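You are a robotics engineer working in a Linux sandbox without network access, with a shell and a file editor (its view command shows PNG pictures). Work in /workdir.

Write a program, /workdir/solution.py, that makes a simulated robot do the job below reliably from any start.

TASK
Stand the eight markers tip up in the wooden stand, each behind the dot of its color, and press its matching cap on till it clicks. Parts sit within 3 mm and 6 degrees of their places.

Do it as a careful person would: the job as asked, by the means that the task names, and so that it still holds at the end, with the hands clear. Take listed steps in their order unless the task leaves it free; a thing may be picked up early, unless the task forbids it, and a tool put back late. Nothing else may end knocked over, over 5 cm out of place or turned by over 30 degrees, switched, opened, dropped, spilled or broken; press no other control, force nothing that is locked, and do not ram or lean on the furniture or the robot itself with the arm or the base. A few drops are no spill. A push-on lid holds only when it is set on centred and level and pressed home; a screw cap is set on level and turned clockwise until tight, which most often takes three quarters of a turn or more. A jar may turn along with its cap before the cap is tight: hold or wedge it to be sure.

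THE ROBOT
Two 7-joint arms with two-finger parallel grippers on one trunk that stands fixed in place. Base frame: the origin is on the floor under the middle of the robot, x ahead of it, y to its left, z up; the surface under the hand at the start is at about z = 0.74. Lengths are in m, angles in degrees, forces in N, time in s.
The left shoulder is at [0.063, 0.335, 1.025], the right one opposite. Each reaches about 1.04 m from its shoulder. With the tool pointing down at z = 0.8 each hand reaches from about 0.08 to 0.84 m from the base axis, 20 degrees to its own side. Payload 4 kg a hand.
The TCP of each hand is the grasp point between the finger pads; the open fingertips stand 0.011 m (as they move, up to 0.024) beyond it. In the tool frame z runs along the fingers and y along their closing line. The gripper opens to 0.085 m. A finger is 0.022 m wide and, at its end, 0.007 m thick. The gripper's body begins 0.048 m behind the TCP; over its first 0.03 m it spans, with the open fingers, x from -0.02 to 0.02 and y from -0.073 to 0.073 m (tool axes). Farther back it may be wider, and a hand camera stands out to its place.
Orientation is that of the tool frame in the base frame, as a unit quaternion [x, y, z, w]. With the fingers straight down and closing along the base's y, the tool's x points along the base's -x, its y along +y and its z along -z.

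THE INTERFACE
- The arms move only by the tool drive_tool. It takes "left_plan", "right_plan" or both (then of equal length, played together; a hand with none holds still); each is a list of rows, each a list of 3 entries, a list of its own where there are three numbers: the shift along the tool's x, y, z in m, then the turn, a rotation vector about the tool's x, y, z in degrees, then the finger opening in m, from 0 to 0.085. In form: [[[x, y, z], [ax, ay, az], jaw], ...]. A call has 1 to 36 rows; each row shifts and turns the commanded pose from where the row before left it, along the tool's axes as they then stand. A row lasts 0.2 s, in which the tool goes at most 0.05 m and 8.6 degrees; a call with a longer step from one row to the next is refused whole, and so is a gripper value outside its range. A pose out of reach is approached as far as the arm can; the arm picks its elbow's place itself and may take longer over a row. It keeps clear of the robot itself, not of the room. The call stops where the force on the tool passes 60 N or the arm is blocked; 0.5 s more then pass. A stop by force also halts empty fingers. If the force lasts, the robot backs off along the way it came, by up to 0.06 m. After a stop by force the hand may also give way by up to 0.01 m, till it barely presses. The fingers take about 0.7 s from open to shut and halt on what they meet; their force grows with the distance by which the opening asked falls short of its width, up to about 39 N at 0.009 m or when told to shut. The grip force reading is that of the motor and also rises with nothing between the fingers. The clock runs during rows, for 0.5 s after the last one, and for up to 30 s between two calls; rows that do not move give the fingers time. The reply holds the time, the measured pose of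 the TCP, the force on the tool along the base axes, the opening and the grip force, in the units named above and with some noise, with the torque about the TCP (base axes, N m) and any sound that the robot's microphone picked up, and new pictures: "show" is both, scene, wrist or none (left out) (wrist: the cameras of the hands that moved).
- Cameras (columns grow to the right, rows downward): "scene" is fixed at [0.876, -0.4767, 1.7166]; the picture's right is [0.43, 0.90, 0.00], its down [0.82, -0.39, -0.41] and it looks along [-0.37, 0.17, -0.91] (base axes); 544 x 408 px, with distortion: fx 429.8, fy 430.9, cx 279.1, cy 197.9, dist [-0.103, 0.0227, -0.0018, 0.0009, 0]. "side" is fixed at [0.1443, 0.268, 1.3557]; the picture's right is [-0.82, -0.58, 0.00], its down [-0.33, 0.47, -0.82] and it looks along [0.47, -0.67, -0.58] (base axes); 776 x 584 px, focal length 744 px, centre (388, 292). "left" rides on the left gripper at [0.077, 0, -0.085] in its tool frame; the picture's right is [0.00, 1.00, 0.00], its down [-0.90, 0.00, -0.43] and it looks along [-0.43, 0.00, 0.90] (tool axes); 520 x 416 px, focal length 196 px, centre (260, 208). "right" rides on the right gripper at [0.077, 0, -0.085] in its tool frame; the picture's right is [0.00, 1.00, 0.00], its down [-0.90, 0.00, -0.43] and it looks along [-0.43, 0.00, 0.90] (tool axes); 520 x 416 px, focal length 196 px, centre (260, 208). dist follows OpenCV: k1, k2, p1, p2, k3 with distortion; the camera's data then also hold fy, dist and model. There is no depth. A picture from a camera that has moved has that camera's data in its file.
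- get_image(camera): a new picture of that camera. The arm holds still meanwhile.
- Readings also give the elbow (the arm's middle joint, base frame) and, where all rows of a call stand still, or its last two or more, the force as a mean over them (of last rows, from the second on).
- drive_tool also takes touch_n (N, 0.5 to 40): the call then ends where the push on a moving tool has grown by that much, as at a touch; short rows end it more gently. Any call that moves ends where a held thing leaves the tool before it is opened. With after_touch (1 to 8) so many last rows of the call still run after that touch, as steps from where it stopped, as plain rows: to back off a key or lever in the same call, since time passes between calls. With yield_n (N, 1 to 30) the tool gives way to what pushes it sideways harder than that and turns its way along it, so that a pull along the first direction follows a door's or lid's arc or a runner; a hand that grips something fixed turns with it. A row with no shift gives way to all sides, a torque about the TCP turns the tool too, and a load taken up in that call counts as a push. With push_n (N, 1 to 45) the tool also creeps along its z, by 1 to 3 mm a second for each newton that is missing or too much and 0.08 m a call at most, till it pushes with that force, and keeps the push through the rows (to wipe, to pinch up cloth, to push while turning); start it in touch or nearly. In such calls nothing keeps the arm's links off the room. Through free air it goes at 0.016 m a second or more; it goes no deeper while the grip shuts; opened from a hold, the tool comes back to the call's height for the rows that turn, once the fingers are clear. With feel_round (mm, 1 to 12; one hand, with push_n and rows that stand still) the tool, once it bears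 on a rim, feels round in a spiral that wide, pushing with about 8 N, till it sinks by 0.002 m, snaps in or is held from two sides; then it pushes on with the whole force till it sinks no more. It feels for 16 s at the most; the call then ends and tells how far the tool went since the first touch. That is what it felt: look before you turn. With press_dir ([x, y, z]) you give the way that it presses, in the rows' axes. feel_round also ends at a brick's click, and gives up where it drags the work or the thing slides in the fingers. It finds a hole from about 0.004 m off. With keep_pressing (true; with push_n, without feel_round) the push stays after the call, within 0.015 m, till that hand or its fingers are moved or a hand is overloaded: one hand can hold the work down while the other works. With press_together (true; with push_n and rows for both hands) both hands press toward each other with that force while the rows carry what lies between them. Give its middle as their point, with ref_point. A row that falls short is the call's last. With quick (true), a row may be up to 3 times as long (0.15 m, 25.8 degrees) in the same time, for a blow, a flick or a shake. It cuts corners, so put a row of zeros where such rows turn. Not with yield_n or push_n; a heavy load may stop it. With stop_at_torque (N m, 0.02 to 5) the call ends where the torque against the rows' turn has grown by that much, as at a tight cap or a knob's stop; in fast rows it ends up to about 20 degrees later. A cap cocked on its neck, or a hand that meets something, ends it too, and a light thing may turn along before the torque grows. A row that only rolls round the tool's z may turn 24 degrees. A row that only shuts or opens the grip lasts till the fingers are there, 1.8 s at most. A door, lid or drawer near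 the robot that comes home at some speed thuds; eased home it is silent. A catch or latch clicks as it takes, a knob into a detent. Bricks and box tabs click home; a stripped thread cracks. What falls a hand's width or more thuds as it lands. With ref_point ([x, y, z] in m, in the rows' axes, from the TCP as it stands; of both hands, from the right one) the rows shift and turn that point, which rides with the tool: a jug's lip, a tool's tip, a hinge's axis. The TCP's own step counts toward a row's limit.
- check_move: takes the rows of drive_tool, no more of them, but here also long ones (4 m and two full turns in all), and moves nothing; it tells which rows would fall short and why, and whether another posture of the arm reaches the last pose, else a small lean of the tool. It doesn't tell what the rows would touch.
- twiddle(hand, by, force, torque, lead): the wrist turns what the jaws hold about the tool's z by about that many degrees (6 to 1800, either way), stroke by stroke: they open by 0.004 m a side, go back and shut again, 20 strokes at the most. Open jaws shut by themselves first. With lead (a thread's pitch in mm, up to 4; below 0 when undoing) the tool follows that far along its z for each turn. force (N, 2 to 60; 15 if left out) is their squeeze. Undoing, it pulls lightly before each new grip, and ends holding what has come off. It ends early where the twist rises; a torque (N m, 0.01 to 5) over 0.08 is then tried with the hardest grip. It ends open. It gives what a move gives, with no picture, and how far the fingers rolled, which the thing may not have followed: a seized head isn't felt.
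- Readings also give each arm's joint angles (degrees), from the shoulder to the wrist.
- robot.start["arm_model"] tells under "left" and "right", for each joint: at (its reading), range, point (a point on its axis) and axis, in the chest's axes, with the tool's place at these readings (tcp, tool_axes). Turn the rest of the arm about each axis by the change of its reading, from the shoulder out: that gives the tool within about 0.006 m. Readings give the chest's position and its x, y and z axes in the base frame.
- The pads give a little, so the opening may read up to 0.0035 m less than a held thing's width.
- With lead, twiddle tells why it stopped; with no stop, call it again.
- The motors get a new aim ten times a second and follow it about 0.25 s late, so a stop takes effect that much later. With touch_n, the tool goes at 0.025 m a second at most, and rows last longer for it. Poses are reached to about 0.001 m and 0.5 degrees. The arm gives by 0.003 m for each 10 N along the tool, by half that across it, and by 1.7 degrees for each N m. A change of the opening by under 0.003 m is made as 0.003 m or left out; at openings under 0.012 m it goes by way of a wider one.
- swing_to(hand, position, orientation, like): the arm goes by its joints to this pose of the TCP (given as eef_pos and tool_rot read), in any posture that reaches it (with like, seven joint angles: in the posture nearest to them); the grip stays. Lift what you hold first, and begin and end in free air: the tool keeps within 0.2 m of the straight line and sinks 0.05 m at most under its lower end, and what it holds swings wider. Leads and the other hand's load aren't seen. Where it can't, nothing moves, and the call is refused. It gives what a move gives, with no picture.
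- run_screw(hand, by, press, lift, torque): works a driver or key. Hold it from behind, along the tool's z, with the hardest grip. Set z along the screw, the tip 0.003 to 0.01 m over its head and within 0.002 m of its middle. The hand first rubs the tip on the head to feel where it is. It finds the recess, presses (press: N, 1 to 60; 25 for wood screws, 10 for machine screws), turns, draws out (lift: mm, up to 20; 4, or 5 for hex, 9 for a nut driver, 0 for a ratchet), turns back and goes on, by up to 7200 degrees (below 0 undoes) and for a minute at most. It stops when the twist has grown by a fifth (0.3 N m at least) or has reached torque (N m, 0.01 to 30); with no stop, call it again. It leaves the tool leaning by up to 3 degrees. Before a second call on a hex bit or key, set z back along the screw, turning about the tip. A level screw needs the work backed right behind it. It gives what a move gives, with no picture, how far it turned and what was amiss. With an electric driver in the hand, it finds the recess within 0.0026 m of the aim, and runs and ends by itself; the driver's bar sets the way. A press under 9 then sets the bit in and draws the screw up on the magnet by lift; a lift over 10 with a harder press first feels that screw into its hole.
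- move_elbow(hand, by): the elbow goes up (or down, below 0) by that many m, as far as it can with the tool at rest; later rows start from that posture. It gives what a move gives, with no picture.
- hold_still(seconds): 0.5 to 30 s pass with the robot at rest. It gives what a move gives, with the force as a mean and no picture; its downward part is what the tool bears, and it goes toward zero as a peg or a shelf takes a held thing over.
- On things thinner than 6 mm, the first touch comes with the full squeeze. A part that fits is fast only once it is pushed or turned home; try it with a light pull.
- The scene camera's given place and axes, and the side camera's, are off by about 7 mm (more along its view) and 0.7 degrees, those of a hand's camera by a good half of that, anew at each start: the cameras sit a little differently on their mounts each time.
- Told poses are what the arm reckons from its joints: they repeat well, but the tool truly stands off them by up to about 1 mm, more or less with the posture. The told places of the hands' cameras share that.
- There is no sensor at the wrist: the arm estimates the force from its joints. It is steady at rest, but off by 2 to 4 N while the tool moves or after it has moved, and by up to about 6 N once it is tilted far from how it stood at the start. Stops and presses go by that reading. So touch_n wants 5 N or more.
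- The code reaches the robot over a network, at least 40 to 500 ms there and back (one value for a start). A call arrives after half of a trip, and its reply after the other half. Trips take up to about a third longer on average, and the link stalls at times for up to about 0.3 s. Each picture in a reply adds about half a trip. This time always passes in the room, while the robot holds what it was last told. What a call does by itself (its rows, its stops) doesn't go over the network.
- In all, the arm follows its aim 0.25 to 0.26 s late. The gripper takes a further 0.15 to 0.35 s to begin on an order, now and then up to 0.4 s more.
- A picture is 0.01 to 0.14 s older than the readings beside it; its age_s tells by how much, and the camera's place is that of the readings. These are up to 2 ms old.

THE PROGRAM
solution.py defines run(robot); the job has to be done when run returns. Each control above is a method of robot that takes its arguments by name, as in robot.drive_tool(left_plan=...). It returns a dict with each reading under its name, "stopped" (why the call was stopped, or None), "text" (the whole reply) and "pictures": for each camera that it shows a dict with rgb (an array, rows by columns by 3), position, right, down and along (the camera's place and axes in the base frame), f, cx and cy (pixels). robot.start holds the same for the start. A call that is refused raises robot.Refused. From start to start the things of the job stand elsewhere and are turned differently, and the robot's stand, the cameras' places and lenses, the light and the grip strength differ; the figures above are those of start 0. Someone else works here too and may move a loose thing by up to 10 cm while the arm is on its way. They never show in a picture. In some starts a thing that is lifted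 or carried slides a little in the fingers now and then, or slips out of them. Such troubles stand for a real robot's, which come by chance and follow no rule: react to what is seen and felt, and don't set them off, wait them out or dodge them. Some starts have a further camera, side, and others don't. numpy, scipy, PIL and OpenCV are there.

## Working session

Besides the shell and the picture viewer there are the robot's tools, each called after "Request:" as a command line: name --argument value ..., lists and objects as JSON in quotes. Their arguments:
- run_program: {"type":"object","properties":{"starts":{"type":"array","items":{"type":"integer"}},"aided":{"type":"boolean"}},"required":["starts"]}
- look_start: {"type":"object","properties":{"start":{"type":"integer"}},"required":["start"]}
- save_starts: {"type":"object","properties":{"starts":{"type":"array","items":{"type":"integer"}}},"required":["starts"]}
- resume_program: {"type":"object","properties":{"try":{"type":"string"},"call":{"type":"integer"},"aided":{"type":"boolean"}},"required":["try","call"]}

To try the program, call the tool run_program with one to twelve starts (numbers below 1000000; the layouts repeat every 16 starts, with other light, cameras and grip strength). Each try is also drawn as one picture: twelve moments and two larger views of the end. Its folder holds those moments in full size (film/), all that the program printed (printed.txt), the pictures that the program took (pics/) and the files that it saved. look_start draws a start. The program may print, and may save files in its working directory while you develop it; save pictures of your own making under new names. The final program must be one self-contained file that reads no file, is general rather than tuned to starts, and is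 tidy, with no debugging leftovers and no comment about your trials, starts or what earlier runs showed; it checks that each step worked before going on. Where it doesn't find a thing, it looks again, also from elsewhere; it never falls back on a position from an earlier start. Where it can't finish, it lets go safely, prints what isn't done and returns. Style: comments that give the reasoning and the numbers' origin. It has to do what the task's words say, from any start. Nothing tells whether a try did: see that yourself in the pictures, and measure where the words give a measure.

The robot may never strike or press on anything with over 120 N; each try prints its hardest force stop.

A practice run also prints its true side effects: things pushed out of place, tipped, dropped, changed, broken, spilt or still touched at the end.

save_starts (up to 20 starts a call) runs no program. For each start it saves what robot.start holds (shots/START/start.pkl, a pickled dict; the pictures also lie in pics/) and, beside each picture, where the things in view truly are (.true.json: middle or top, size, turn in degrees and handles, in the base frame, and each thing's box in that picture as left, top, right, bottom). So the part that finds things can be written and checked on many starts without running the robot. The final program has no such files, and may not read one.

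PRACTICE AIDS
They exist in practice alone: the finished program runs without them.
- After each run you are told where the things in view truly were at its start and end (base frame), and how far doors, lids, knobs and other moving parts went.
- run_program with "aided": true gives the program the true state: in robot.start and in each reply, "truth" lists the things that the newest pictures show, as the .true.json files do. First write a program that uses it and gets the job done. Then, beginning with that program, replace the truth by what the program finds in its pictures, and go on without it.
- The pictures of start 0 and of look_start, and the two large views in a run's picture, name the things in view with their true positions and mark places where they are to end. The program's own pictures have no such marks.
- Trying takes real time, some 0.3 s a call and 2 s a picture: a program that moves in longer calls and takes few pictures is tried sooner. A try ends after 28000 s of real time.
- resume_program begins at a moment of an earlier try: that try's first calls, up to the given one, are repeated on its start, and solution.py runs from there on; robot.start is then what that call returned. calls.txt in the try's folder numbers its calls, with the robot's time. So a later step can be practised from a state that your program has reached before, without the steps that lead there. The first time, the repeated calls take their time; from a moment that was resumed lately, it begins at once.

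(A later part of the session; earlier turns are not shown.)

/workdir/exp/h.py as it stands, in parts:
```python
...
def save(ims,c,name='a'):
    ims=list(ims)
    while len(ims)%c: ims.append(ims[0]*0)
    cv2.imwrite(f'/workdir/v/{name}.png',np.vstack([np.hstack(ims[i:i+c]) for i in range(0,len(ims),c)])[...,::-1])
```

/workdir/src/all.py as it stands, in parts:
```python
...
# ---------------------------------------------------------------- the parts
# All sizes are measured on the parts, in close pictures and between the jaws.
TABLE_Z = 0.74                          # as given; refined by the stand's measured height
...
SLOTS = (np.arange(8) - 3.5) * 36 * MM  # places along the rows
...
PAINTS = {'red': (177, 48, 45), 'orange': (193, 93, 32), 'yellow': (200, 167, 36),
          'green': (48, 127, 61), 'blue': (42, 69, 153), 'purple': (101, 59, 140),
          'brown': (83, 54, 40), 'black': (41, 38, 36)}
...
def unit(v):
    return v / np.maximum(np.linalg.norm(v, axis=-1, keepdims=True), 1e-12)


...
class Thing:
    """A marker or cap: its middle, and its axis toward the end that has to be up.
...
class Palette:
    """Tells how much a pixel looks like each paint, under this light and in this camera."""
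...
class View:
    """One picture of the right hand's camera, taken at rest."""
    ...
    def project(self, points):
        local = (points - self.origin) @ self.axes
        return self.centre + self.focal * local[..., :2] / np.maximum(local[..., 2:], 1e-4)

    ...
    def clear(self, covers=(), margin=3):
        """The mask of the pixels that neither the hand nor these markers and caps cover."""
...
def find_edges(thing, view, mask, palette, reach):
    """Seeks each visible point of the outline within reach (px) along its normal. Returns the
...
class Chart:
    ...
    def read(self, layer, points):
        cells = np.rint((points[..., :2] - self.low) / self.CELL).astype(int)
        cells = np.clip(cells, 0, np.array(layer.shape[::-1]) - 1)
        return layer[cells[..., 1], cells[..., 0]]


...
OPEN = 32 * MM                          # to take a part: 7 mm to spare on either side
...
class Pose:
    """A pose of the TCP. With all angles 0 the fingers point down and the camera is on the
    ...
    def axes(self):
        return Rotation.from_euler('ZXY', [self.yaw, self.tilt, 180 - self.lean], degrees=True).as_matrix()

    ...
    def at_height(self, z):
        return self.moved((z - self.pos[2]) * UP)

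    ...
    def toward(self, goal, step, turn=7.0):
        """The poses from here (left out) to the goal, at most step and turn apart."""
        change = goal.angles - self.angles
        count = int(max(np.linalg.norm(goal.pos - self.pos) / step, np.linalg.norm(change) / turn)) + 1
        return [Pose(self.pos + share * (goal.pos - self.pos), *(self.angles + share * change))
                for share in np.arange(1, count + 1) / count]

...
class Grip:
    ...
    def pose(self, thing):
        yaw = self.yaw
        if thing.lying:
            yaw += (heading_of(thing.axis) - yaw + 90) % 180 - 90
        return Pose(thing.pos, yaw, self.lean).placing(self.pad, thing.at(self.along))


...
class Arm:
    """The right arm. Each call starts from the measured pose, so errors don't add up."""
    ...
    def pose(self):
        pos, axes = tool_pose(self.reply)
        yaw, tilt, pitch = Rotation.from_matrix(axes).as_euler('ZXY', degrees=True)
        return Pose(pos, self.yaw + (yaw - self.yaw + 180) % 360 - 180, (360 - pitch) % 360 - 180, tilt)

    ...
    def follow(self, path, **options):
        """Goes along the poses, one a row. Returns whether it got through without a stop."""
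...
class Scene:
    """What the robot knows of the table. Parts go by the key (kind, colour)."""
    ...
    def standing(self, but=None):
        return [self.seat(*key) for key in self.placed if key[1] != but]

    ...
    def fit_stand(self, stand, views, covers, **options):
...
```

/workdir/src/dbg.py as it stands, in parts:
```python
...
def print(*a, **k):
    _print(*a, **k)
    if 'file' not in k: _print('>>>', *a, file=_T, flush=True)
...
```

```bash
cd /workdir && cat > exp/g.py <<'E'
# harness for logs of the debug build: views numbered as in trace.txt
import pickle,sys,time,cv2,numpy as np,re
np.set_printoptions(linewidth=200,suppress=True,precision=3)
exec(open('/workdir/src/all.py').read())
def load(run):
    log=pickle.load(open(f'/workdir/runs/{run}/log.pkl','rb'))
    return log
def replies(log):
    out=[None]
    for name,kw,e in log:
        if kw.get('show')=='wrist' and 'right' in e['pictures']: out.append(e)
    return out
def view(e,mount):
    p=dict(e['pictures']['right']); p['rgb']=cv2.imdecode(p['rgb'],cv2.IMREAD_COLOR)
    return View({**e,'pictures':{'right':p}},mount)
def setup(run):
    log=load(run); R=replies(log); txt=open(f'/workdir/runs/{run}/trace.txt').read()
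    m=re.search(r"table (0\.\d+) mount \[([^\]]*)\] (\[.*\])",txt)
    mount=np.array(m.group(2).split(),float)
    sc=Scene(Palette([view(e,mount).rgb for e in R[1:6]])); sc.table=float(m.group(1))
    sc.slots=dict(zip(eval(m.group(3)),SLOTS))
    return log,R,mount,sc
def T(s):
    m=re.match(r'<(\w+) (\w+) \[([^\]]*)\] \[([^\]]*)\]',s)
    return Thing(m.group(2),m.group(1),np.array(m.group(3).split(),float)/1e3,unit(np.array(m.group(4).split(),float)))
def draw(view,things,pal,scale=1,covers=()):
    im=np.clip(view.rgb*pal.gain,0,255); mask=view.clear(covers)
    im=im*(0.6+0.4*mask[...,None])
    im=cv2.resize(im.astype(np.uint8),None,fx=scale,fy=scale,interpolation=cv2.INTER_CUBIC)
    for t in things:
        P,n,off,su=find_edges(t,view,mask,pal,2)
        for p,o,s in zip(view.project(P),off,su):
            cv2.circle(im,np.rint((p+.5)*scale-.5).astype(int).tolist(),1 if scale>1 else 0,(0,255,255) if abs(o)<1 and s>.5 else (255,0,255),-1)
    return im
def save(ims,c,name='a'):
    ims=list(ims)
    while len(ims)%c: ims.append(ims[0]*0)
    cv2.imwrite(f'/workdir/v/{name}.png',np.vstack([np.hstack(ims[i:i+c]) for i in range(0,len(ims),c)])[...,::-1])
E
cat > exp/s1.py <<'E'
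exec(open('/workdir/exp/g.py').read())
log,R,mount,sc=setup('005_start0')
print(len(R))
sc.stand=T('<wood stand [ 583.  -378.4  771.7] [1.   0.03 0.  ] q0.99>')
sc.placed={('marker',c) for c in PAINTS if c!='purple'}|{('cap','red'),('cap','yellow')}
ims=[]
for n in (223,258,257,222):
    v=view(R[n],mount); s=sc.fit_stand(sc.stand,[v],[]); print(n,s)
    ims.append(draw(v,[sc.stand],sc.palette,2,sc.standing()))
save(ims,2)
E
python3 exp/s1.py
```

```text
401
223 Thing(kind='stand', colour='wood', pos=array([ 0.583, -0.378,  0.772]), axis=array([1.  , 0.03, 0.  ]), quality=0.2902662009578473)
258 Thing(kind='stand', colour='wood', pos=array([ 0.583, -0.378,  0.772]), axis=array([1.   , 0.031, 0.   ]), quality=0.21905231275452894)
257 Thing(kind='stand', colour='wood', pos=array([ 0.583, -0.378,  0.772]), axis=array([1.   , 0.031, 0.   ]), quality=0.5670179087563542)
222 Thing(kind='stand', colour='wood', pos=array([ 0.583, -0.378,  0.772]), axis=array([1.  , 0.03, 0.  ]), quality=0.9854109699145488)
```

View /workdir/v/a.png

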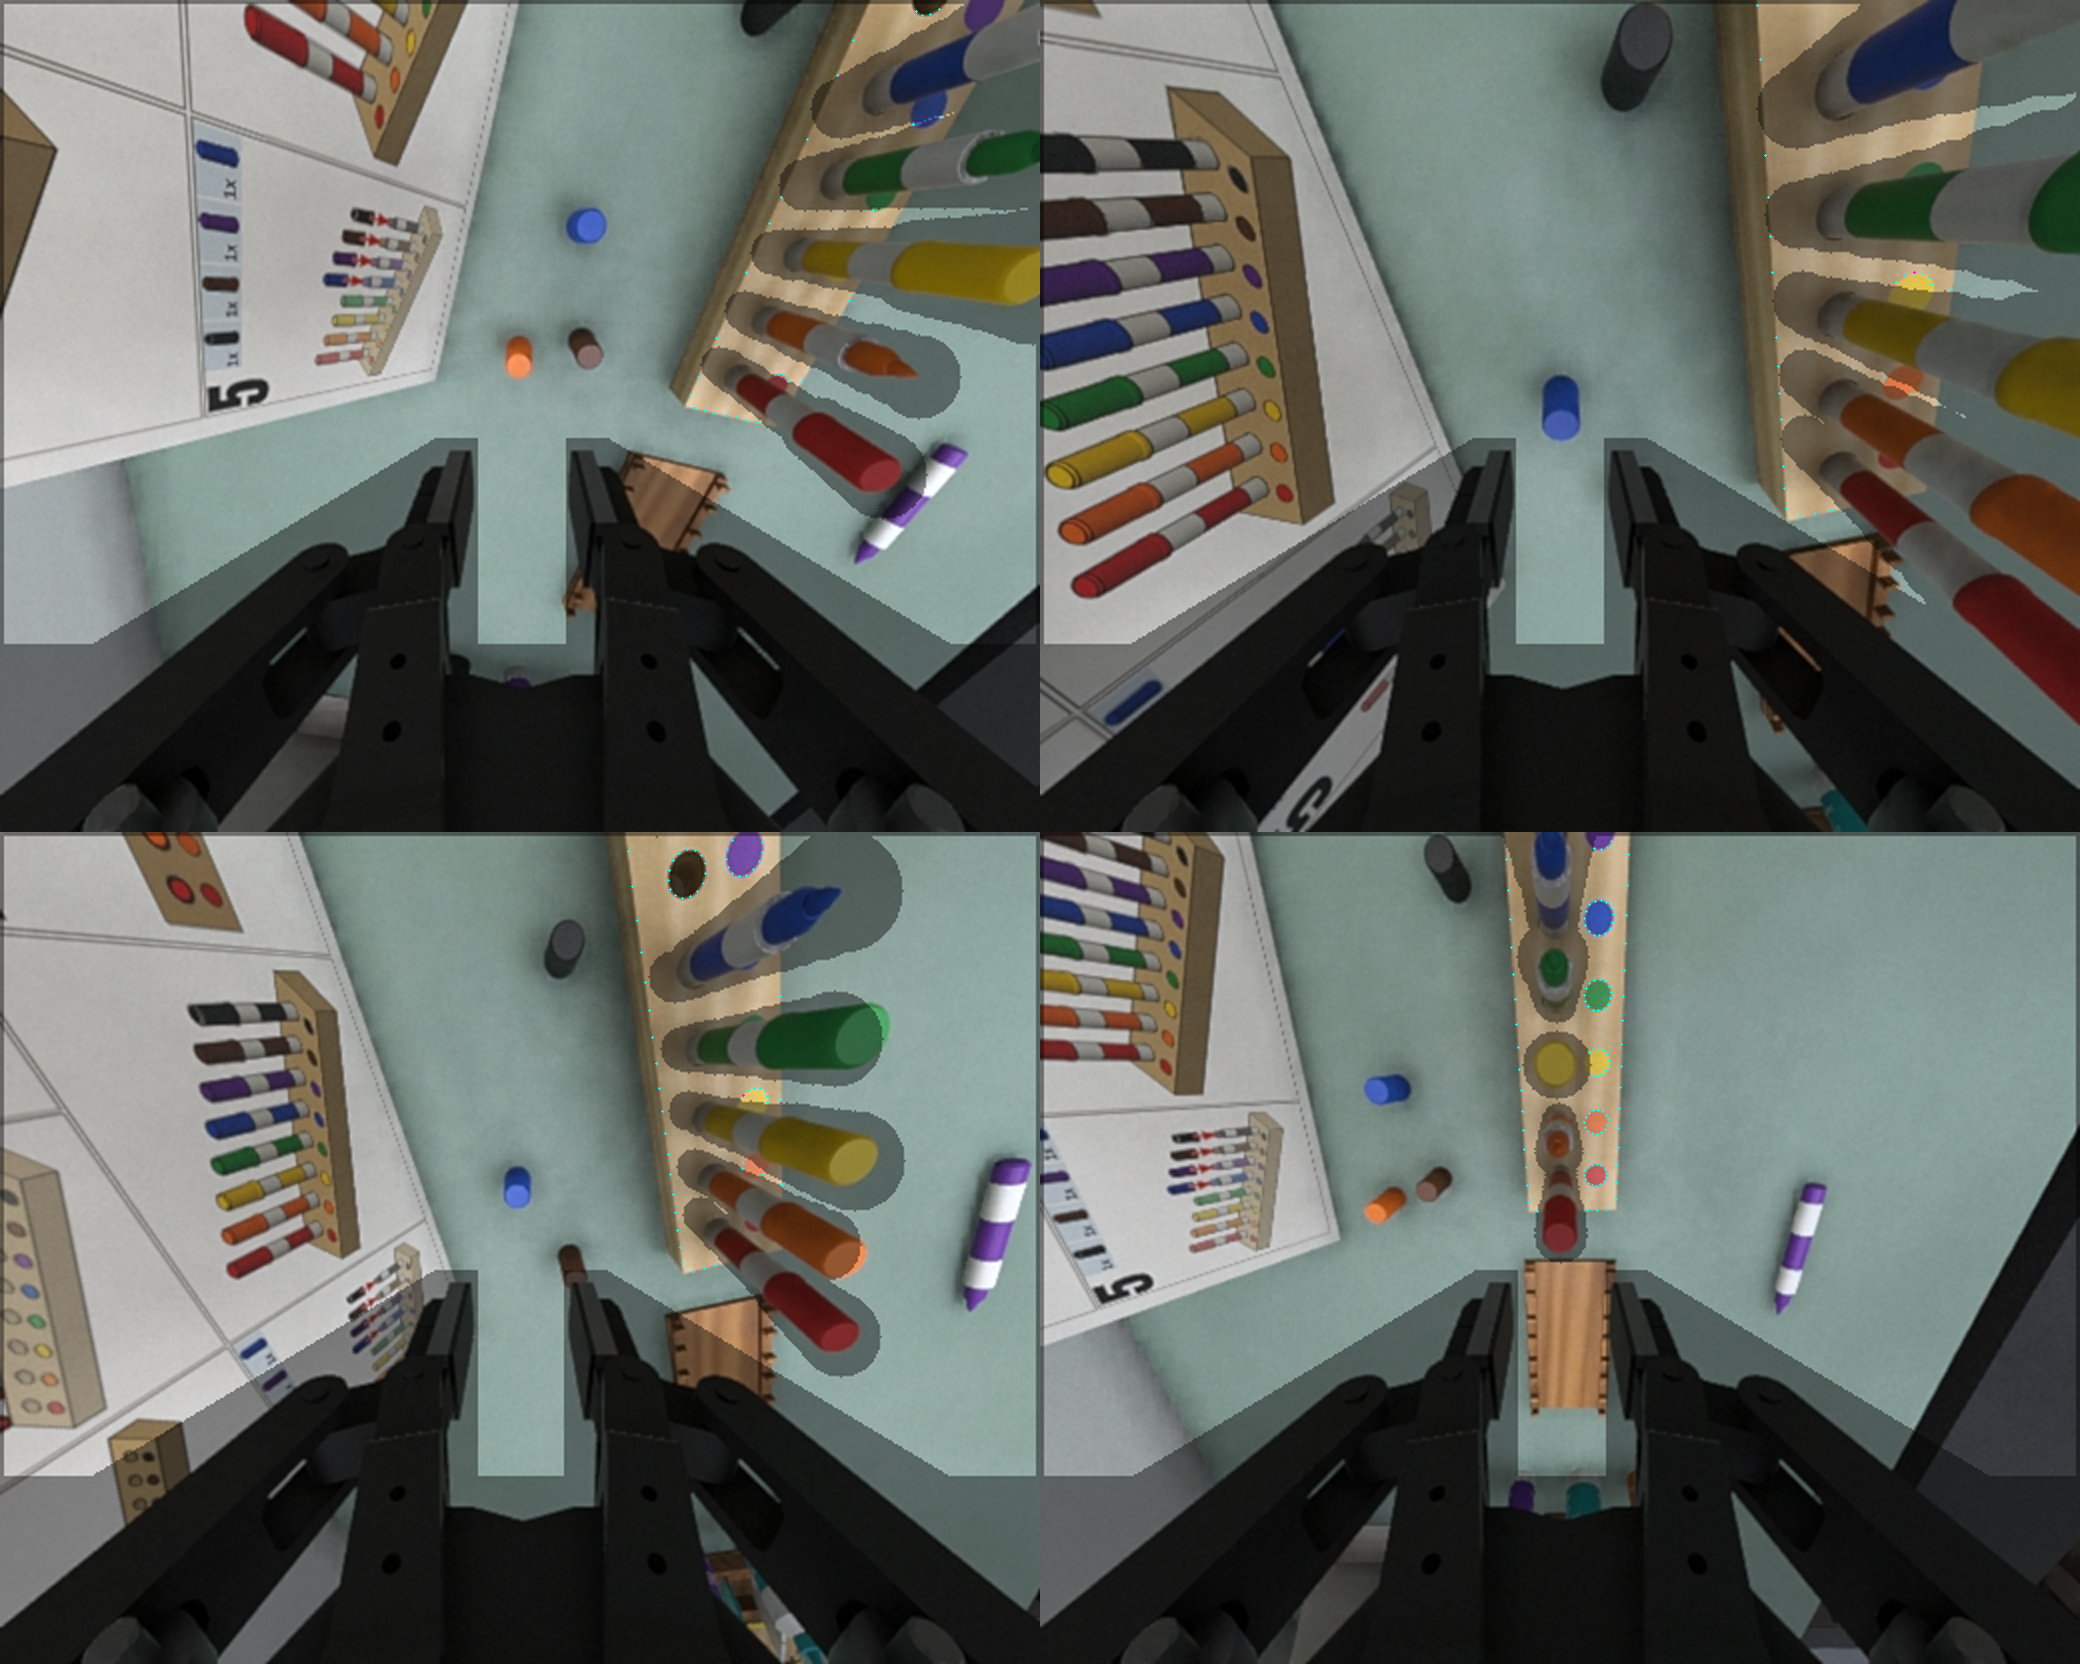

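```bash
cd /workdir && sed -n '60,82p' runs/005_start0/calls.txt | cut -c1-120; cat src/all.py > solution.py; cat >> solution.py <<'E'

def run(robot):
    arm = Arm(robot); arm.yaw = 90; arm.jaw = 0 if arm.width < 0.022 else OPEN
    def show(tag):
        print(tag, np.round(arm.pose.pos, 3), np.round(arm.pose.angles), np.round(arm.reply['right_joint angles']), arm.reply['right_elbow'], arm.reply['time_s'], arm.width, arm.reply['stopped'])
    show('start')
    r = robot.check_move(right_plan=[[[0, 0, -0.1], [0, 0, 0], 0.0]]); print({k: v for k, v in r.items() if k != 'pictures'})
    arm.follow(arm.pose.toward(arm.pose.at_height(1.0), 0.03)); show('up')
    home = Pose(np.array([0.45, -0.335, 1.0]), 90)
    arm.follow(arm.pose.toward(replace(arm.pose, pos=home.pos), 0.03)); show('over')
    for name, goal in (('home', home), ('near', replace(home, pos=np.array([0.40, -0.335, 0.98]))), ('lean', Pose(np.array([0.52, -0.335, 1.0]), 90, 0, -25))):
        try:
            arm.reply = robot.swing_to(hand='right', position=goal.pos.tolist(), orientation=Rotation.from_matrix(goal.axes).as_quat().tolist(), like=[0, 15, 0, 100, 0, 60, -65])
            show(name); print(arm.reply['text'][:300]); break
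        except robot.Refused as e:
            print(name, 'refused', e)
    for yaw in (0, 90, 180, 270, 300, 180, 90, 0, -20, 90):
        arm.follow(arm.pose.toward(Pose(np.array([0.45, -0.40, 0.87]), yaw), 0.03)); show(yaw)
    for y, lean in ((90, -45), (90, 0), (90, 45), (90, 0), (270, 0), (270, -45), (270, 0), (270, 45), (270, 0), (90, 0)):
        arm.follow(arm.pose.toward(Pose(np.array([0.45, -0.40, 0.87]), y, lean), 0.03)); show((y, lean))
E
```

```text
60 130.9 s drive_tool
61 133.0 s drive_tool
62 134.4 s drive_tool
63 136.3 s drive_tool
64 136.7 s check_move
65 143.7 s drive_tool
66 144.6 s drive_tool
67 146.2 s drive_tool
68 147.2 s drive_tool
69 148.1 s drive_tool
70 150.9 s drive_tool
71 152.4 s drive_tool
72 154.0 s drive_tool
73 154.7 s check_move
74 161.8 s drive_tool
75 162.8 s drive_tool
76 164.7 s drive_tool
77 165.6 s drive_tool
78 166.6 s drive_tool
79 168.8 s drive_tool
80 170.3 s drive_tool
81 172.3 s drive_tool
82 173.1 s check_move
```

Request:
resume_program --try "005_start0" --call 73

```text
start 0: the program ran to its end; ended at 212 s after 26 calls; force stops 0; side effects: marker red cap is still touched; picture: runs/006_start0/film.png
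truly, at the start (base frame, m): marker stand middle [0.585, -0.375, 0.756], turned -88.0 degrees; red marker middle [0.593, -0.108, 0.76], turned -90.0 degrees; orange marker middle [0.593, -0.611, 0.76], turned -90.0 degrees; yellow marker middle [0.593, -0.014, 0.76], turned -90.0 degrees; green marker middle [0.593, -0.155, 0.76], turned -90.0 degrees; blue marker middle [0.593, -0.658, 0.76], turned -90.0 degrees; purple marker middle [0.593, -0.061, 0.76], turned -90.0 degrees; brown marker middle [0.593, -0.705, 0.76], turned -90.0 degrees; black marker middle [0.593, -0.564, 0.76], turned -90.0 degrees; red marker cap middle [0.719, -0.404, 0.749], turned 23.0 degrees; orange marker cap middle [0.722, -0.226, 0.759], turned -78.0 degrees; yellow marker cap middle [0.711, -0.346, 0.759], turned -92.0 degrees; green marker cap middle [0.724, -0.511, 0.759], turned -72.0 degrees; blue marker cap middle [0.705, -0.308, 0.759], turned -109.0 degrees; purple marker cap middle [0.667, -0.492, 0.749], turned 142.0 degrees; brown marker cap middle [0.683, -0.242, 0.759], turned -108.0 degrees
truly, at the end (base frame, m): marker stand middle [0.585, -0.375, 0.756], turned -88.0 degrees; red marker middle [0.593, -0.108, 0.76], turned -90.0 degrees; orange marker middle [0.593, -0.611, 0.76], turned -90.0 degrees; yellow marker middle [0.593, -0.014, 0.76], turned -90.0 degrees; green marker middle [0.593, -0.155, 0.76], turned -90.0 degrees; blue marker middle [0.593, -0.658, 0.76], turned -90.0 degrees; purple marker middle [0.593, -0.061, 0.76], turned -90.0 degrees; brown marker middle [0.593, -0.705, 0.76], turned -90.0 degrees; black marker middle [0.593, -0.564, 0.76], turned -90.0 degrees; red marker cap middle [0.451, -0.398, 0.848], turned -111.0 degrees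; orange marker cap middle [0.722, -0.226, 0.759], turned -78.0 degrees; yellow marker cap middle [0.711, -0.346, 0.759], turned -92.0 degrees; green marker cap middle [0.724, -0.511, 0.759], turned -72.0 degrees; blue marker cap middle [0.705, -0.308, 0.759], turned -109.0 degrees; purple marker cap middle [0.667, -0.492, 0.749], turned 142.0 degrees; brown marker cap middle [0.683, -0.242, 0.759], turned -108.0 degrees
29, -0.4082, 1.4018] 163.0 0.018 None
90 [ 0.45 -0.4   0.87] [90.  0.  0.] [ -44.   35.  -50.  110. -146.  -52.   67.] [0.2238, -0.5008, 1.3729] 166.3 0.018 None
180 [ 0.45 -0.4   0.87] [180.   0.   0.] [ -54.   48.  -72.  110. -128.  -64.  141.] [0.2328, -0.5841, 1.313] 169.7 0.018 None
270 [ 0.448 -0.398  0.87 ] [241.  -0.   0.] [ -47.   90. -119.  110. -101. -117.  175.] [0.334, -0.65, 1.0289] 172.8 0.018 None
300 [ 0.448 -0.398  0.87 ] [241.  -0.   0.] [ -47.   90. -119.  111. -101. -117.  176.] [0.334, -0.65, 1.0289] 173.7 0.018 None
180 [ 0.45  -0.4    0.869] [180.   0.   0.] [ -54.   74. -101.  110. -109.  -94.  122.] [0.2849, -0.6631, 1.1498] 176.3 0.018 None
90 [ 0.45  -0.4    0.871] [90.  0.  0.] [ -56.   62.  -89.  109. -116.  -80.   40.] [0.256, -0.643, 1.2269] 179.6 0.018 None
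0 [ 0.45  -0.4    0.871] [-0.  0.  0.] [ -54.   48.  -73.  110. -128.  -64.  -40.] [0.2309, -0.586, 1.311] 183.0 0.018 None
-20 [ 0.45  -0.399  0.87 ] [-20.  -0.  -0.] [ -52.   45.  -68.  110. -131.  -62.  -57.] [0.232, -0.5672, 1.3271] 184.3 0.018 None
90 [ 0.45 -0.4   0.87] [90.  0. -0.] [ -56.   62.  -89.  110. -116.  -80.   39.] [0.255, -0.6441, 1.227] 188.3 0.018 None
(90, -45) [ 0.45 -0.4   0.87] [ 90. -45.  -0.] [ -16.   56.  -60.  110. -108.  -99.   11.] [0.3911, -0.433, 1.264] 190.5 0.018 None
(90, 0) [ 0.45 -0.4   0.87] [90.  0.  0.] [ -56.   60.  -87.  109. -118.  -78.   41.] [0.2511, -0.6371, 1.2411] 192.6 0.018 None
(90, 45) [ 0.45 -0.4   0.87] [90. 45. -0.] [ -74.   88.  -96.   97. -135.  -79.   69.] [0.1609, -0.738, 1.0501] 194.8 0.018 None
(90, 0) [ 0.45 -0.4   0.87] [90. -0. -0.] [ -56.   59.  -86.  110. -118.  -77.   41.] [0.252, -0.6339, 1.2441] 196.9 0.018 None
(270, 0) [ 0.45  -0.399  0.87 ] [240.  -0.  -0.] [ -47.   90. -120.  110. -101. -118.  176.] [0.3341, -0.6501, 1.027] 202.5 0.018 None
(270, -45) [ 0.448 -0.398  0.87 ] [240.  -1.  -0.] [ -48.   90. -120.  110. -101. -117.  175.] [0.332, -0.6509, 1.027] 203.4 0.018 None
(270, 0) [ 0.448 -0.398  0.87 ] [241.  -1.   0.] [ -48.   90. -120.  111. -101. -117.  175.] [0.332, -0.6509, 1.027] 204.4 0.018 None
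(270, 45) [ 0.447 -0.396  0.87 ] [241.   0.   0.] [ -47.   90. -119.  111. -101. -117.  175.] [0.3359, -0.6482, 1.0308] 205.3 0.018 None
(270, 0) [ 0.446 -0.396  0.869] [242.   1.   0.] [ -47.   90. -119.  111. -101. -118.  175.] [0.3371, -0.647, 1.0321] 206.3 0.018 None
(90, 0) [ 0.45 -0.4   0.87] [90. -0.  0.] [ -56.   61.  -88.  110. -117.  -79.   40.] [0.2551, -0.6399, 1.233] 211.5 0.018 None
```

```bash
cd /workdir && head -12 runs/006_start0/printed.txt | cut -c1-600
```

```text
start [ 0.446 -0.376  0.795] [ 90. -45.  -0.] [  22.   48.   -2.  112. -128.  -57.   22.] [0.3501, -0.217, 1.3079] 154.7 0.018 None
{'stopped': None, 'text': 'every row is in reach', 'every row is in reach': ''}
up [ 0.447 -0.375  1.001] [ 90. -45.  -0.] [  19.   24.   -7.  102. -137.  -80.   46.] [0.2259, -0.2791, 1.4081] 157.3 0.018 None
over [ 0.45  -0.336  1.   ] [ 90. -45.  -0.] [  23.   27.   -8.   98. -139.  -84.   43.] [0.2382, -0.2609, 1.3999] 158.4 0.018 None
home refused it found no way there; nothing moved
near refused it found no way there; nothing moved
lean refused it found no way there; nothing moved
0 [ 0.45 -0.4   0.87] [-0. -0. -0.] [ -23.   26.  -17.  110. -169.  -45.   -1.] [0.229, -0.4082, 1.4018] 163.0 0.018 None
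90 [ 0.45 -0.4   0.87] [90.  0.  0.] [ -44.   35.  -50.  110. -146.  -52.   67.] [0.2238, -0.5008, 1.3729] 166.3 0.018 None
180 [ 0.45 -0.4   0.87] [180.   0.   0.] [ -54.   48.  -72.  110. -128.  -64.  141.] [0.2328, -0.5841, 1.313] 169.7 0.018 None
270 [ 0.448 -0.398  0.87 ] [241.  -0.   0.] [ -47.   90. -119.  110. -101. -117.  175.] [0.334, -0.65, 1.0289] 172.8 0.018 None
300 [ 0.448 -0.398  0.87 ] [241.  -0.   0.] [ -47.   90. -119.  111. -101. -117.  176.] [0.334, -0.65, 1.0289] 173.7 0.018 None
```

```bash
cd /workdir && cat > exp/kin.py <<'E'
exec(open('/workdir/exp/g.py').read())
S=pickle.load(open('/workdir/shots/0/start.pkl','rb')); M=S['arm_model']['right']; CH=np.array(S['chest position'])
def fk(q):
    R=np.eye(3); t=np.zeros(3); pts=[];axs=[]
    for a0,a,p,ax in zip(M['at'],q,np.array(M['point']),np.array(M['axis'])):
        pts.append(R@p+t+CH); axs.append(R@ax)
        r=Rotation.from_rotvec(unit(ax)*np.radians(a-a0)).as_matrix()
        t=t+R@(p-r@p); R=R@r
    return R@np.array(M['tcp'])+t+CH, R@np.array(M['tool_axes']).T, np.array(pts), np.array(axs)
def ik(pose,q,n=200):
    q=np.array(q,float)
    for _ in range(n):
        p,R,P,A=fk(q)
        e=np.r_[pose.pos-p,0.3*Rotation.from_matrix(pose.axes@R.T).as_rotvec()]
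        if np.linalg.norm(e)<1e-5: break
        J=np.vstack([np.cross(A,p-P).T,0.3*A.T])
        d=np.degrees(J.T@np.linalg.solve(J@J.T+1e-4*np.eye(6),e)); q+=d*min(1,5/abs(d).max())
    return q
def dev(q0,q1):
    P=np.array([fk(q0+s*(q1-q0))[0] for s in np.linspace(0,1,21)])
    a,b=P[0],P[-1]; s=np.clip((P-a)@(b-a)/max((b-a)@(b-a),1e-9),0,1)
    return np.linalg.norm(P-a-np.outer(s,b-a),axis=1).max(), min(a[2],b[2])-P[:,2].min(), P[:,0].max()
if __name__=='__main__':
    q=np.array([23,27,-8,98,-139,-84,43.]); print(fk(q)[:2])
    like=[0,15,0,100,0,60,-65]
    print(dev(q,ik(Pose(np.array([.45,-.335,1.0]),90),like)))
    for x,z in ((.45,.95),(.5,.95),(.55,.95),(.55,1.0),(.6,1.0)):
      for lean in (0,15,25,35):
        pose=Pose(np.array([x,-.335,z]),0,lean)
        a=ik(pose,[-23,26,-17,110,-169,-45,-1]); b=ik(pose,[0,15,0,100,0,40,-155])
        print(x,z,lean,a.round(),b.round(),np.round(dev(a,b),3))
E
python3 exp/kin.py
```

```text
(array([ 0.455, -0.332,  1.   ]), array([[-0.018, -1.   ,  0.01 ],
       [-0.716,  0.006, -0.698],
       [ 0.698, -0.019, -0.716]]))
(np.float64(0.34533797655035986), np.float64(5.511396396318258e-05), np.float64(0.7481314838476768))
0.45 0.95 0 [ -17.   19.  -20.  104. -172.  -58.   -7.] [   3.   17.    5.  105.   -2.   58. -177.] [0.298 0.    0.713]
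0.45 0.95 15 [ -20.   10.  -22.  119. -174.  -38.   -5.] [   3.    8.    5.  119.   -2.   37. -177.] [0.197 0.    0.615]
0.45 0.95 25 [ -23.    5.  -23.  128. -175.  -22.   -4.] [   2.    4.    4.  129.   -2.   22. -176.] [0.118 0.    0.546]
0.45 0.95 35 [ -25.    2.  -24.  138. -177.   -5.   -2.] [  -2.    2.    0.  139.  -12.    5. -166.] [0.026 0.    0.47 ]
0.5 0.95 0 [ -14.   25.  -19.   95. -171.  -62.   -8.] [   3.   23.    6.   96.   -3.   61. -177.] [0.313 0.    0.771]
0.5 0.95 15 [ -17.   16.  -20.  111. -171.  -40.   -8.] [   3.   14.    5.  111.   -3.   39. -177.] [0.207 0.    0.672]
0.5 0.95 25 [ -18.   11.  -20.  121. -170.  -24.   -9.] [   3.   10.    4.  122.   -4.   24. -175.] [0.125 0.    0.601]
0.5 0.95 35 [ -13.    8.  -13.  131. -165.   -6.  -13.] [  -1.    8.    1.  131.   -9.    6. -169.] [0.031 0.    0.525]
0.55 0.95 0 [ -12.   31.  -18.   85. -170.  -66.   -8.] [   3.   29.    6.   86.   -3.   65. -177.] [0.331 0.    0.831]
0.55 0.95 15 [ -15.   22.  -19.  102. -169.  -43.   -9.] [   3.   20.    5.  103.   -3.   42. -176.] [0.221 0.    0.73 ]
0.55 0.95 25 [ -15.   17.  -18.  113. -167.  -26.  -11.] [   3.   16.    5.  113.   -4.   26. -175.] [0.137 0.    0.659]
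0.55 0.95 35 [ -10.   14.  -11.  123. -164.   -8.  -15.] [   0.   13.    2.  124.   -9.    8. -170.] [0.043 0.    0.583]
0.55 1.0 0 [ -13.   28.  -19.   80. -171.  -74.   -7.] [   3.   27.    6.   80.   -3.   73. -177.] [0.367 0.    0.848]
0.55 1.0 15 [ -16.   18.  -20.   97. -171.  -51.   -7.] [   3.   17.    5.   97.   -3.   51. -177.] [0.265 0.    0.753]
0.55 1.0 25 [ -18.   13.  -21.  107. -171.  -36.   -7.] [   3.   12.    5.  108.   -3.   35. -177.] [0.186 0.    0.689]
0.55 1.0 35 [ -19.    9.  -20.  118. -170.  -19.   -9.] [   2.    8.    4.  119.   -4.   18. -175.] [0.098 0.    0.621]
0.6 1.0 0 [ -10.   35.  -18.   68. -170.  -79.   -7.] [   3.   33.    6.   69.   -3.   78. -177.] [0.387 0.    0.904]
0.6 1.0 15 [ -14.   25.  -19.   87. -169.  -55.   -8.] [   3.   23.    6.   88.   -3.   54. -177.] [0.279 0.    0.81 ]
0.6 1.0 25 [ -15.   19.  -19.   99. -169.  -38.   -9.] [   3.   18.    5.   99.   -4.   38. -176.] [0.198 0.    0.745]
0.6 1.0 35 [ -15.   15.  -17.  110. -167.  -21.  -11.] [   3.   14.    5.  110.   -6.   20. -174.] [0.108 0.    0.677]
```

```bash
cd /workdir && cat src/all.py > solution.py; cat >> solution.py <<'E'

def run(robot):
    arm = Arm(robot); arm.yaw = 90; arm.jaw = 0 if arm.width < 0.022 else OPEN
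    def show(tag):
        print(tag, np.round(arm.pose.pos, 3), np.round(arm.pose.angles), np.round(arm.reply['right_joint angles']).astype(int).tolist(), arm.reply['time_s'], arm.reply['stopped'])
    def to(*a, pos=(0.45, -0.40, 0.87)):
        arm.follow(arm.pose.toward(Pose(np.array(pos), *a), 0.03)); show(a)
    to(90, -45); to(90, 45); to(90, 0)
    goal = Pose(np.array([0.5, -0.335, 0.96]), 90, 0, -27)
    to(90, 0, -27, pos=goal.pos)
    try:
        arm.reply = robot.swing_to(hand='right', position=goal.pos.tolist(), orientation=Rotation.from_matrix(goal.axes).as_quat().tolist(), like=[0, 10, 0, 120, 0, 22, -87])
        show('swung'); print(arm.reply['text'][:100])
    except robot.Refused as e:
        print('refused', e)
    for a in ((90, 0), (90, -45), (90, 45), (90, 0), (0, 0), (-20, 0), (90, 0), (270, 0), (270, -45), (270, 45), (270, 0), (315, 0), (90, 0), (90, -45), (60, 45)):
        to(*a)
E
```

```text
(no output)
```

Request:
resume_program --try "005_start0" --call 73

```text
start 0: the program ran to its end; ended at 203 s after 20 calls; force stops 0; side effects: marker red cap is still touched; picture: runs/007_start0/film.png
truly, at the start (base frame, m): marker stand middle [0.585, -0.375, 0.756], turned -88.0 degrees; red marker middle [0.593, -0.108, 0.76], turned -90.0 degrees; orange marker middle [0.593, -0.611, 0.76], turned -90.0 degrees; yellow marker middle [0.593, -0.014, 0.76], turned -90.0 degrees; green marker middle [0.593, -0.155, 0.76], turned -90.0 degrees; blue marker middle [0.593, -0.658, 0.76], turned -90.0 degrees; purple marker middle [0.593, -0.061, 0.76], turned -90.0 degrees; brown marker middle [0.593, -0.705, 0.76], turned -90.0 degrees; black marker middle [0.593, -0.564, 0.76], turned -90.0 degrees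; red marker cap middle [0.719, -0.404, 0.749], turned 23.0 degrees; orange marker cap middle [0.722, -0.226, 0.759], turned -78.0 degrees; yellow marker cap middle [0.711, -0.346, 0.759], turned -92.0 degrees; green marker cap middle [0.724, -0.511, 0.759], turned -72.0 degrees; blue marker cap middle [0.705, -0.308, 0.759], turned -109.0 degrees; purple marker cap middle [0.667, -0.492, 0.749], turned 142.0 degrees; brown marker cap middle [0.683, -0.242, 0.759], turned -108.0 degrees
truly, at the end (base frame, m): marker stand middle [0.585, -0.375, 0.756], turned -88.0 degrees; red marker middle [0.593, -0.108, 0.76], turned -90.0 degrees; orange marker middle [0.593, -0.611, 0.76], turned -90.0 degrees; yellow marker middle [0.593, -0.014, 0.76], turned -90.0 degrees; green marker middle [0.593, -0.155, 0.76], turned -90.0 degrees; blue marker middle [0.593, -0.658, 0.76], turned -90.0 degrees; purple marker middle [0.593, -0.061, 0.76], turned -90.0 degrees; brown marker middle [0.593, -0.705, 0.76], turned -90.0 degrees; black marker middle [0.593, -0.564, 0.76], turned -90.0 degrees; red marker cap middle [0.458, -0.386, 0.856], turned -135.0 degrees; orange marker cap middle [0.722, -0.226, 0.759], turned -78.0 degrees; yellow marker cap middle [0.711, -0.346, 0.759], turned -92.0 degrees; green marker cap middle [0.724, -0.511, 0.759], turned -72.0 degrees; blue marker cap middle [0.705, -0.308, 0.759], turned -109.0 degrees; purple marker cap middle [0.667, -0.492, 0.749], turned 142.0 degrees; brown marker cap middle [0.683, -0.242, 0.759], turned -108.0 degrees
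(90, -45) [ 0.45  -0.4    0.871] [ 90. -45.   0.] [18, 38, -4, 111, -130, -63, 32] 156.2 None
(90, 45) [ 0.451 -0.401  0.87 ] [90. 45. -0.] [-71, 62, -63, 96, -168, -63, 102] 159.8 None
(90, 0) [ 0.45  -0.399  0.87 ] [90.  0.  0.] [-46, 36, -54, 110, -143, -53, 64] 161.9 None
(90, 0, -27) [ 0.5   -0.334  0.96 ] [ 90.  -0. -27.] [-50, 17, -60, 121, -140, -28, 53] 163.8 None
refused it found no way there; nothing moved
(90, 0) [ 0.451 -0.4    0.87 ] [90.  0.  0.] [-46, 36, -54, 110, -143, -53, 64] 165.8 None
(90, -45) [ 0.45 -0.4   0.87] [ 90. -45.  -0.] [0, 42, -31, 111, -119, -77, 21] 168.1 None
(90, 45) [ 0.45  -0.4    0.871] [90. 45.  0.] [-73, 70, -74, 96, -157, -66, 91] 171.5 None
(90, 0) [ 0.45 -0.4   0.87] [90.  0. -0.] [-49, 39, -59, 110, -139, -55, 61] 173.8 None
(0, 0) [ 0.449 -0.4    0.869] [ 0. -0. -0.] [-35, 30, -35, 110, -157, -47, -13] 177.1 None
(-20, 0) [ 0.45  -0.4    0.871] [-20.  -0.  -0.] [-32, 29, -30, 110, -160, -46, -29] 178.5 None
(90, 0) [ 0.45 -0.4   0.87] [90.  0. -0.] [-50, 40, -60, 110, -139, -56, 61] 182.4 None
(270, 0) [ 0.449 -0.399  0.87 ] [241.   0.   0.] [-47, 90, -119, 110, -100, -117, 175] 188.1 None
(270, -45) [ 0.449 -0.398  0.87 ] [241.  -0.   0.] [-48, 90, -120, 111, -101, -117, 175] 189.0 None
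(270, 45) [ 0.448 -0.396  0.87 ] [241.   1.   0.] [-47, 90, -119, 110, -101, -118, 175] 189.9 None
(270, 0) [ 0.447 -0.396  0.87 ] [242.   1.   0.] [-47, 90, -119, 111, -101, -118, 176] 190.9 None
(315, 0) [ 0.447 -0.396  0.87 ] [242.   1.   0.] [-47, 90, -119, 110, -101, -118, 176] 191.8 None
(90, 0) [ 0.45  -0.399  0.87 ] [90. -1. -0.] [-56, 61, -88, 110, -116, -80, 39] 197.0 None
(90, -45) [ 0.45 -0.4   0.87] [ 90. -45.  -0.] [-17, 57, -62, 110, -108, -100, 11] 199.2 None
(60, 45) [ 0.45 -0.4   0.87] [60. 45.  0.] [-87, 86, -96, 117, -122, -55, 37] 202.7 None
```

```bash
cd /workdir && cat > exp/k2.py <<'E'
__name__='x'
exec(open('/workdir/exp/kin.py').read())
goal = Pose(np.array([0.5, -0.335, 0.96]), 90, 0, -27)
a=np.array([-50, 17, -60, 121, -140, -28, 53.]); b=ik(goal,[0, 10, 0, 120, 0, 22, -87]); print(b,dev(a,b))
for s in np.linspace(0,1,11): p,R,_,_=fk(a+s*(b-a)); print(p,R[:,2])
E
python3 exp/k2.py; tail -5 runs/007_start0/calls.txt; head -c 1500 runs/007_start0/printed.txt
```

```text
[ -1.085   8.389   0.185 122.358  -1.597  22.269 -87.414] (np.float64(0.11505630051160322), np.float64(0.0), np.float64(0.5968332807179486))
[ 0.501 -0.335  0.961] [ 0.457 -0.009 -0.89 ]
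[ 0.535 -0.349  0.976] [ 0.559 -0.058 -0.827]
[ 0.564 -0.35   0.993] [ 0.645 -0.064 -0.761]
[ 0.584 -0.34   1.007] [ 0.706 -0.035 -0.707]
[ 0.595 -0.324  1.017] [ 0.739  0.016 -0.673]
[ 0.596 -0.306  1.018] [ 0.741  0.075 -0.667]
[ 0.588 -0.291  1.013] [ 0.716  0.124 -0.687]
[ 0.571 -0.284  1.001] [ 0.667  0.149 -0.73 ]
[ 0.55  -0.288  0.986] [ 0.601  0.14  -0.787]
[ 0.525 -0.305  0.971] [ 0.527  0.091 -0.845]
[ 0.5   -0.335  0.96 ] [ 0.454 -0.    -0.891]
88 190.9 s drive_tool
89 191.8 s drive_tool
90 197.0 s drive_tool
91 199.2 s drive_tool
92 202.7 s drive_tool
(90, -45) [ 0.45  -0.4    0.871] [ 90. -45.   0.] [18, 38, -4, 111, -130, -63, 32] 156.2 None
(90, 45) [ 0.451 -0.401  0.87 ] [90. 45. -0.] [-71, 62, -63, 96, -168, -63, 102] 159.8 None
(90, 0) [ 0.45  -0.399  0.87 ] [90.  0.  0.] [-46, 36, -54, 110, -143, -53, 64] 161.9 None
(90, 0, -27) [ 0.5   -0.334  0.96 ] [ 90.  -0. -27.] [-50, 17, -60, 121, -140, -28, 53] 163.8 None
refused it found no way there; nothing moved
(90, 0) [ 0.451 -0.4    0.87 ] [90.  0.  0.] [-46, 36, -54, 110, -143, -53, 64] 165.8 None
(90, -45) [ 0.45 -0.4   0.87] [ 90. -45.  -0.] [0, 42, -31, 111, -119, -77, 21] 168.1 None
(90, 45) [ 0.45  -0.4    0.871] [90. 45.  0.] [-73, 70, -74, 96, -157, -66, 91] 171.5 None
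(90, 0) [ 0.45 -0.4   0.87] [90.  0. -0.] [-49, 39, -59, 110, -139, -55, 61] 173.8 None
(0, 0) [ 0.449 -0.4    0.869] [ 0. -0. -0.] [-35, 30, -35, 110, -157, -47, -13] 177.1 None
(-20, 0) [ 0.45  -0.4    0.871] [-20.  -0.  -0.] [-32, 29, -30, 110, -160, -46, -29] 178.5 None
(90, 0) [ 0.45 -0.4   0.87] [90.  0. -0.] [-50, 40, -60, 110, -139, -56, 61] 182.4 None
(270, 0) [ 0.449 -0.399  0.87 ] [241.   0.   0.] [-47, 90, -119, 110, -100, -117, 175] 188.1 None
(270, -45) [ 0.449 -0.398  0.87 ] [241.  -0.   0.] [-48, 90, -120, 111, -101, -117, 175] 189.0 None
(270, 45) [ 0.448 -0.396  0.87 ] [241.   1.   0.] [-47, 90, -119, 110, -101, -118, 175] 189.9 None
(270, 0) [ 0.447 -0.396  0.87 ] [242.   1.   0.] [-47, 90, -119, 111, -101, -118, 176] 190.9 None
(315, 0) [ 0.447 -0.396  0.87 ] [242.   1.   0.]
```

```bash
cd /workdir && cat src/all.py > solution.py; cat >> solution.py <<'E'

def run(robot):
    arm = Arm(robot); arm.yaw = 90; arm.jaw = 0 if arm.width < 0.022 else OPEN
    def show(tag):
        print(tag, np.round(arm.pose.pos, 3), np.round(arm.pose.angles), np.round(arm.reply['right_joint angles']).astype(int).tolist(), arm.reply['time_s'], arm.reply['stopped'])
    def to(*a, pos=(0.45, -0.40, 0.87)):
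        arm.follow(arm.pose.toward(Pose(np.array(pos), *a), 0.03)); show(a)
    def swing(goal, like):
        try:
            kw = {'like': like} if like else {}
            arm.reply = robot.swing_to(hand='right', position=goal.pos.tolist(), orientation=Rotation.from_matrix(goal.axes).as_quat().tolist(), **kw)
            show('swung'); return arm.reply['right_joint angles'][5] > 0
        except robot.Refused as e:
            print('refused', goal.pos, goal.angles, like, e)
    to(90, 0)
    swing(Pose(np.array([0.47, -0.35, 0.95]), 90), None)
    swing(Pose(np.array([0.47, -0.4, 0.95]), 90), [-46, 36, -54, 110, -143, -53, 64])
    to(90, 0, -27, pos=(0.5, -0.335, 0.96))
    for g in (Pose(np.array([0.55, -0.335, 1.0]), 90, 0, -27), Pose(np.array([0.6, -0.335, 1.0]), 90, 0, -35), Pose(np.array([0.5, -0.335, 0.96]), 90, 0, 0), Pose(np.array([0.62, -0.335, 1.05]), 90, 0, -45)):
        if swing(g, [0, 15, 0, 110, 0, 22, -87]): break
    to(90, 0)
E
```

```text
(no output)
```

Request:
resume_program --try "005_start0" --call 73

```text
start 0: the program ran to its end; ended at 165 s after 9 calls; force stops 0; side effects: marker red cap is still touched; picture: runs/008_start0/film.png
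truly, at the start (base frame, m): marker stand middle [0.585, -0.375, 0.756], turned -88.0 degrees; red marker middle [0.593, -0.108, 0.76], turned -90.0 degrees; orange marker middle [0.593, -0.611, 0.76], turned -90.0 degrees; yellow marker middle [0.593, -0.014, 0.76], turned -90.0 degrees; green marker middle [0.593, -0.155, 0.76], turned -90.0 degrees; blue marker middle [0.593, -0.658, 0.76], turned -90.0 degrees; purple marker middle [0.593, -0.061, 0.76], turned -90.0 degrees; brown marker middle [0.593, -0.705, 0.76], turned -90.0 degrees; black marker middle [0.593, -0.564, 0.76], turned -90.0 degrees; red marker cap middle [0.719, -0.404, 0.749], turned 23.0 degrees; orange marker cap middle [0.722, -0.226, 0.759], turned -78.0 degrees; yellow marker cap middle [0.711, -0.346, 0.759], turned -92.0 degrees; green marker cap middle [0.724, -0.511, 0.759], turned -72.0 degrees; blue marker cap middle [0.705, -0.308, 0.759], turned -109.0 degrees; purple marker cap middle [0.667, -0.492, 0.749], turned 142.0 degrees; brown marker cap middle [0.683, -0.242, 0.759], turned -108.0 degrees
truly, at the end (base frame, m): marker stand middle [0.585, -0.375, 0.756], turned -88.0 degrees; red marker middle [0.593, -0.108, 0.76], turned -90.0 degrees; orange marker middle [0.593, -0.611, 0.76], turned -90.0 degrees; yellow marker middle [0.593, -0.014, 0.76], turned -90.0 degrees; green marker middle [0.593, -0.155, 0.76], turned -90.0 degrees; blue marker middle [0.593, -0.658, 0.76], turned -90.0 degrees; purple marker middle [0.593, -0.061, 0.76], turned -90.0 degrees; brown marker middle [0.593, -0.705, 0.76], turned -90.0 degrees; black marker middle [0.593, -0.564, 0.76], turned -90.0 degrees; red marker cap middle [0.451, -0.399, 0.849], turned -110.0 degrees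; orange marker cap middle [0.722, -0.226, 0.759], turned -78.0 degrees; yellow marker cap middle [0.711, -0.346, 0.759], turned -92.0 degrees; green marker cap middle [0.724, -0.511, 0.759], turned -72.0 degrees; blue marker cap middle [0.705, -0.308, 0.759], turned -109.0 degrees; purple marker cap middle [0.667, -0.492, 0.749], turned 142.0 degrees; brown marker cap middle [0.683, -0.242, 0.759], turned -108.0 degrees
(90, 0) [ 0.451 -0.4    0.871] [90. -0.  0.] [-31, 28, -29, 110, -162, -47, 82] 156.9 None
swung [ 0.469 -0.35   0.95 ] [90. -0.  0.] [-44, 33, -63, 100, -148, -67, 62] 159.3 None
swung [ 0.47 -0.4   0.95] [90.  0.  0.] [-49, 33, -60, 99, -150, -66, 70] 160.7 None
(90, 0, -27) [ 0.499 -0.335  0.96 ] [ 90.  -0. -27.] [-51, 17, -60, 121, -141, -27, 53] 162.4 None
refused [ 0.55  -0.335  1.   ] [ 90.   0. -27.] [0, 15, 0, 110, 0, 22, -87] it found no way there; nothing moved
refused [ 0.6   -0.335  1.   ] [ 90.   0. -35.] [0, 15, 0, 110, 0, 22, -87] it found no way there; nothing moved
refused [ 0.5   -0.335  0.96 ] [90.  0.  0.] [0, 15, 0, 110, 0, 22, -87] it found no way there; nothing moved
refused [ 0.62  -0.335  1.05 ] [ 90.   0. -45.] [0, 15, 0, 110, 0, 22, -87] it found no way there; nothing moved
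(90, 0) [ 0.45 -0.4   0.87] [90. -0.  0.] [-47, 37, -54, 110, -142, -54, 64] 165.3 None
```

```bash
cd /workdir && cat src/all.py > solution.py; cat >> solution.py <<'E'

def run(robot):
    arm = Arm(robot); arm.yaw = 90; arm.jaw = 0 if arm.width < 0.022 else OPEN
    def show(tag):
        print(tag, np.round(arm.pose.pos, 3), np.round(arm.pose.angles), np.round(arm.reply['right_joint angles']).astype(int).tolist(), arm.reply['time_s'], arm.reply['stopped'])
    def to(*a, pos=(0.45, -0.40, 0.87)):
        arm.follow(arm.pose.toward(Pose(np.array(pos), *a), 0.03)); show(a)
    def swing(goal, like):
        try:
            kw = {'like': like} if like else {}
            arm.reply = robot.swing_to(hand='right', position=goal.pos.tolist(), orientation=Rotation.from_matrix(goal.axes).as_quat().tolist(), **kw)
            show('swung'); return arm.reply['right_joint angles'][5] > 0
        except robot.Refused as e:
            print('refused', goal.pos, goal.angles, like, e)
    to(90, 0)
    P = np.array([0.5, -0.335, 0.96])
    for tilt in (-27, -33, -39, -45, -51):
        to(90, 0, tilt, pos=P)
        if swing(Pose(P, 90, 0, tilt), [0, 10, 0, 120, 0, 22, -87]): break
        arm.reply = robot.move_elbow(hand='right', by=0.2); show('elbow'); print(arm.reply['text'][:150])
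        if swing(Pose(P, 90, 0, tilt), [0, 10, 0, 120, 0, 22, -87]): break
    to(90, 0)
E
```

```text
(no output)
```

Request:
resume_program --try "005_start0" --call 66

```text
start 0: the program ran to its end; ended at 160 s after 4 calls; force stops 0; side effects: none; picture: runs/009_start0/film.png
truly, at the start (base frame, m): marker stand middle [0.585, -0.375, 0.756], turned -88.0 degrees; red marker middle [0.593, -0.108, 0.76], turned -90.0 degrees; orange marker middle [0.593, -0.611, 0.76], turned -90.0 degrees; yellow marker middle [0.593, -0.014, 0.76], turned -90.0 degrees; green marker middle [0.593, -0.155, 0.76], turned -90.0 degrees; blue marker middle [0.593, -0.658, 0.76], turned -90.0 degrees; purple marker middle [0.593, -0.061, 0.76], turned -90.0 degrees; brown marker middle [0.593, -0.705, 0.76], turned -90.0 degrees; black marker middle [0.593, -0.564, 0.76], turned -90.0 degrees; red marker cap middle [0.719, -0.404, 0.749], turned 23.0 degrees; orange marker cap middle [0.722, -0.226, 0.759], turned -78.0 degrees; yellow marker cap middle [0.711, -0.346, 0.759], turned -92.0 degrees; green marker cap middle [0.724, -0.511, 0.759], turned -72.0 degrees; blue marker cap middle [0.705, -0.308, 0.759], turned -109.0 degrees; purple marker cap middle [0.667, -0.492, 0.749], turned 142.0 degrees; brown marker cap middle [0.683, -0.242, 0.759], turned -108.0 degrees
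truly, at the end (base frame, m): marker stand middle [0.585, -0.375, 0.756], turned -88.0 degrees; red marker middle [0.593, -0.108, 0.76], turned -90.0 degrees; orange marker middle [0.593, -0.611, 0.76], turned -90.0 degrees; yellow marker middle [0.593, -0.014, 0.76], turned -90.0 degrees; green marker middle [0.593, -0.155, 0.76], turned -90.0 degrees; blue marker middle [0.593, -0.658, 0.76], turned -90.0 degrees; purple marker middle [0.593, -0.061, 0.76], turned -90.0 degrees; brown marker middle [0.593, -0.705, 0.76], turned -90.0 degrees; black marker middle [0.593, -0.564, 0.76], turned -90.0 degrees; red marker cap middle [0.447, -0.39, 0.749], turned 180.0 degrees; orange marker cap middle [0.722, -0.226, 0.759], turned -78.0 degrees; yellow marker cap middle [0.711, -0.346, 0.759], turned -92.0 degrees; green marker cap middle [0.724, -0.511, 0.759], turned -72.0 degrees; blue marker cap middle [0.705, -0.308, 0.759], turned -109.0 degrees; purple marker cap middle [0.667, -0.492, 0.749], turned 142.0 degrees; brown marker cap middle [0.683, -0.242, 0.759], turned -108.0 degrees
(90, 0) [ 0.45 -0.4   0.87] [90.  0. -0.] [-30, 28, -27, 110, -163, -46, 84] 146.9 None
(90, 0, -27) [ 0.499 -0.335  0.96 ] [ 90.   0. -27.] [-35, 12, -39, 121, -160, -24, 71] 148.8 None
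swung [ 0.5   -0.335  0.959] [ 90.   0. -27.] [-1, 8, 0, 122, -2, 22, -87] 158.0 None
(90, 0) [ 0.45  -0.4    0.871] [90. -0. -0.] [-8, 25, 3, 111, -2, 44, -78] 159.7 None
```

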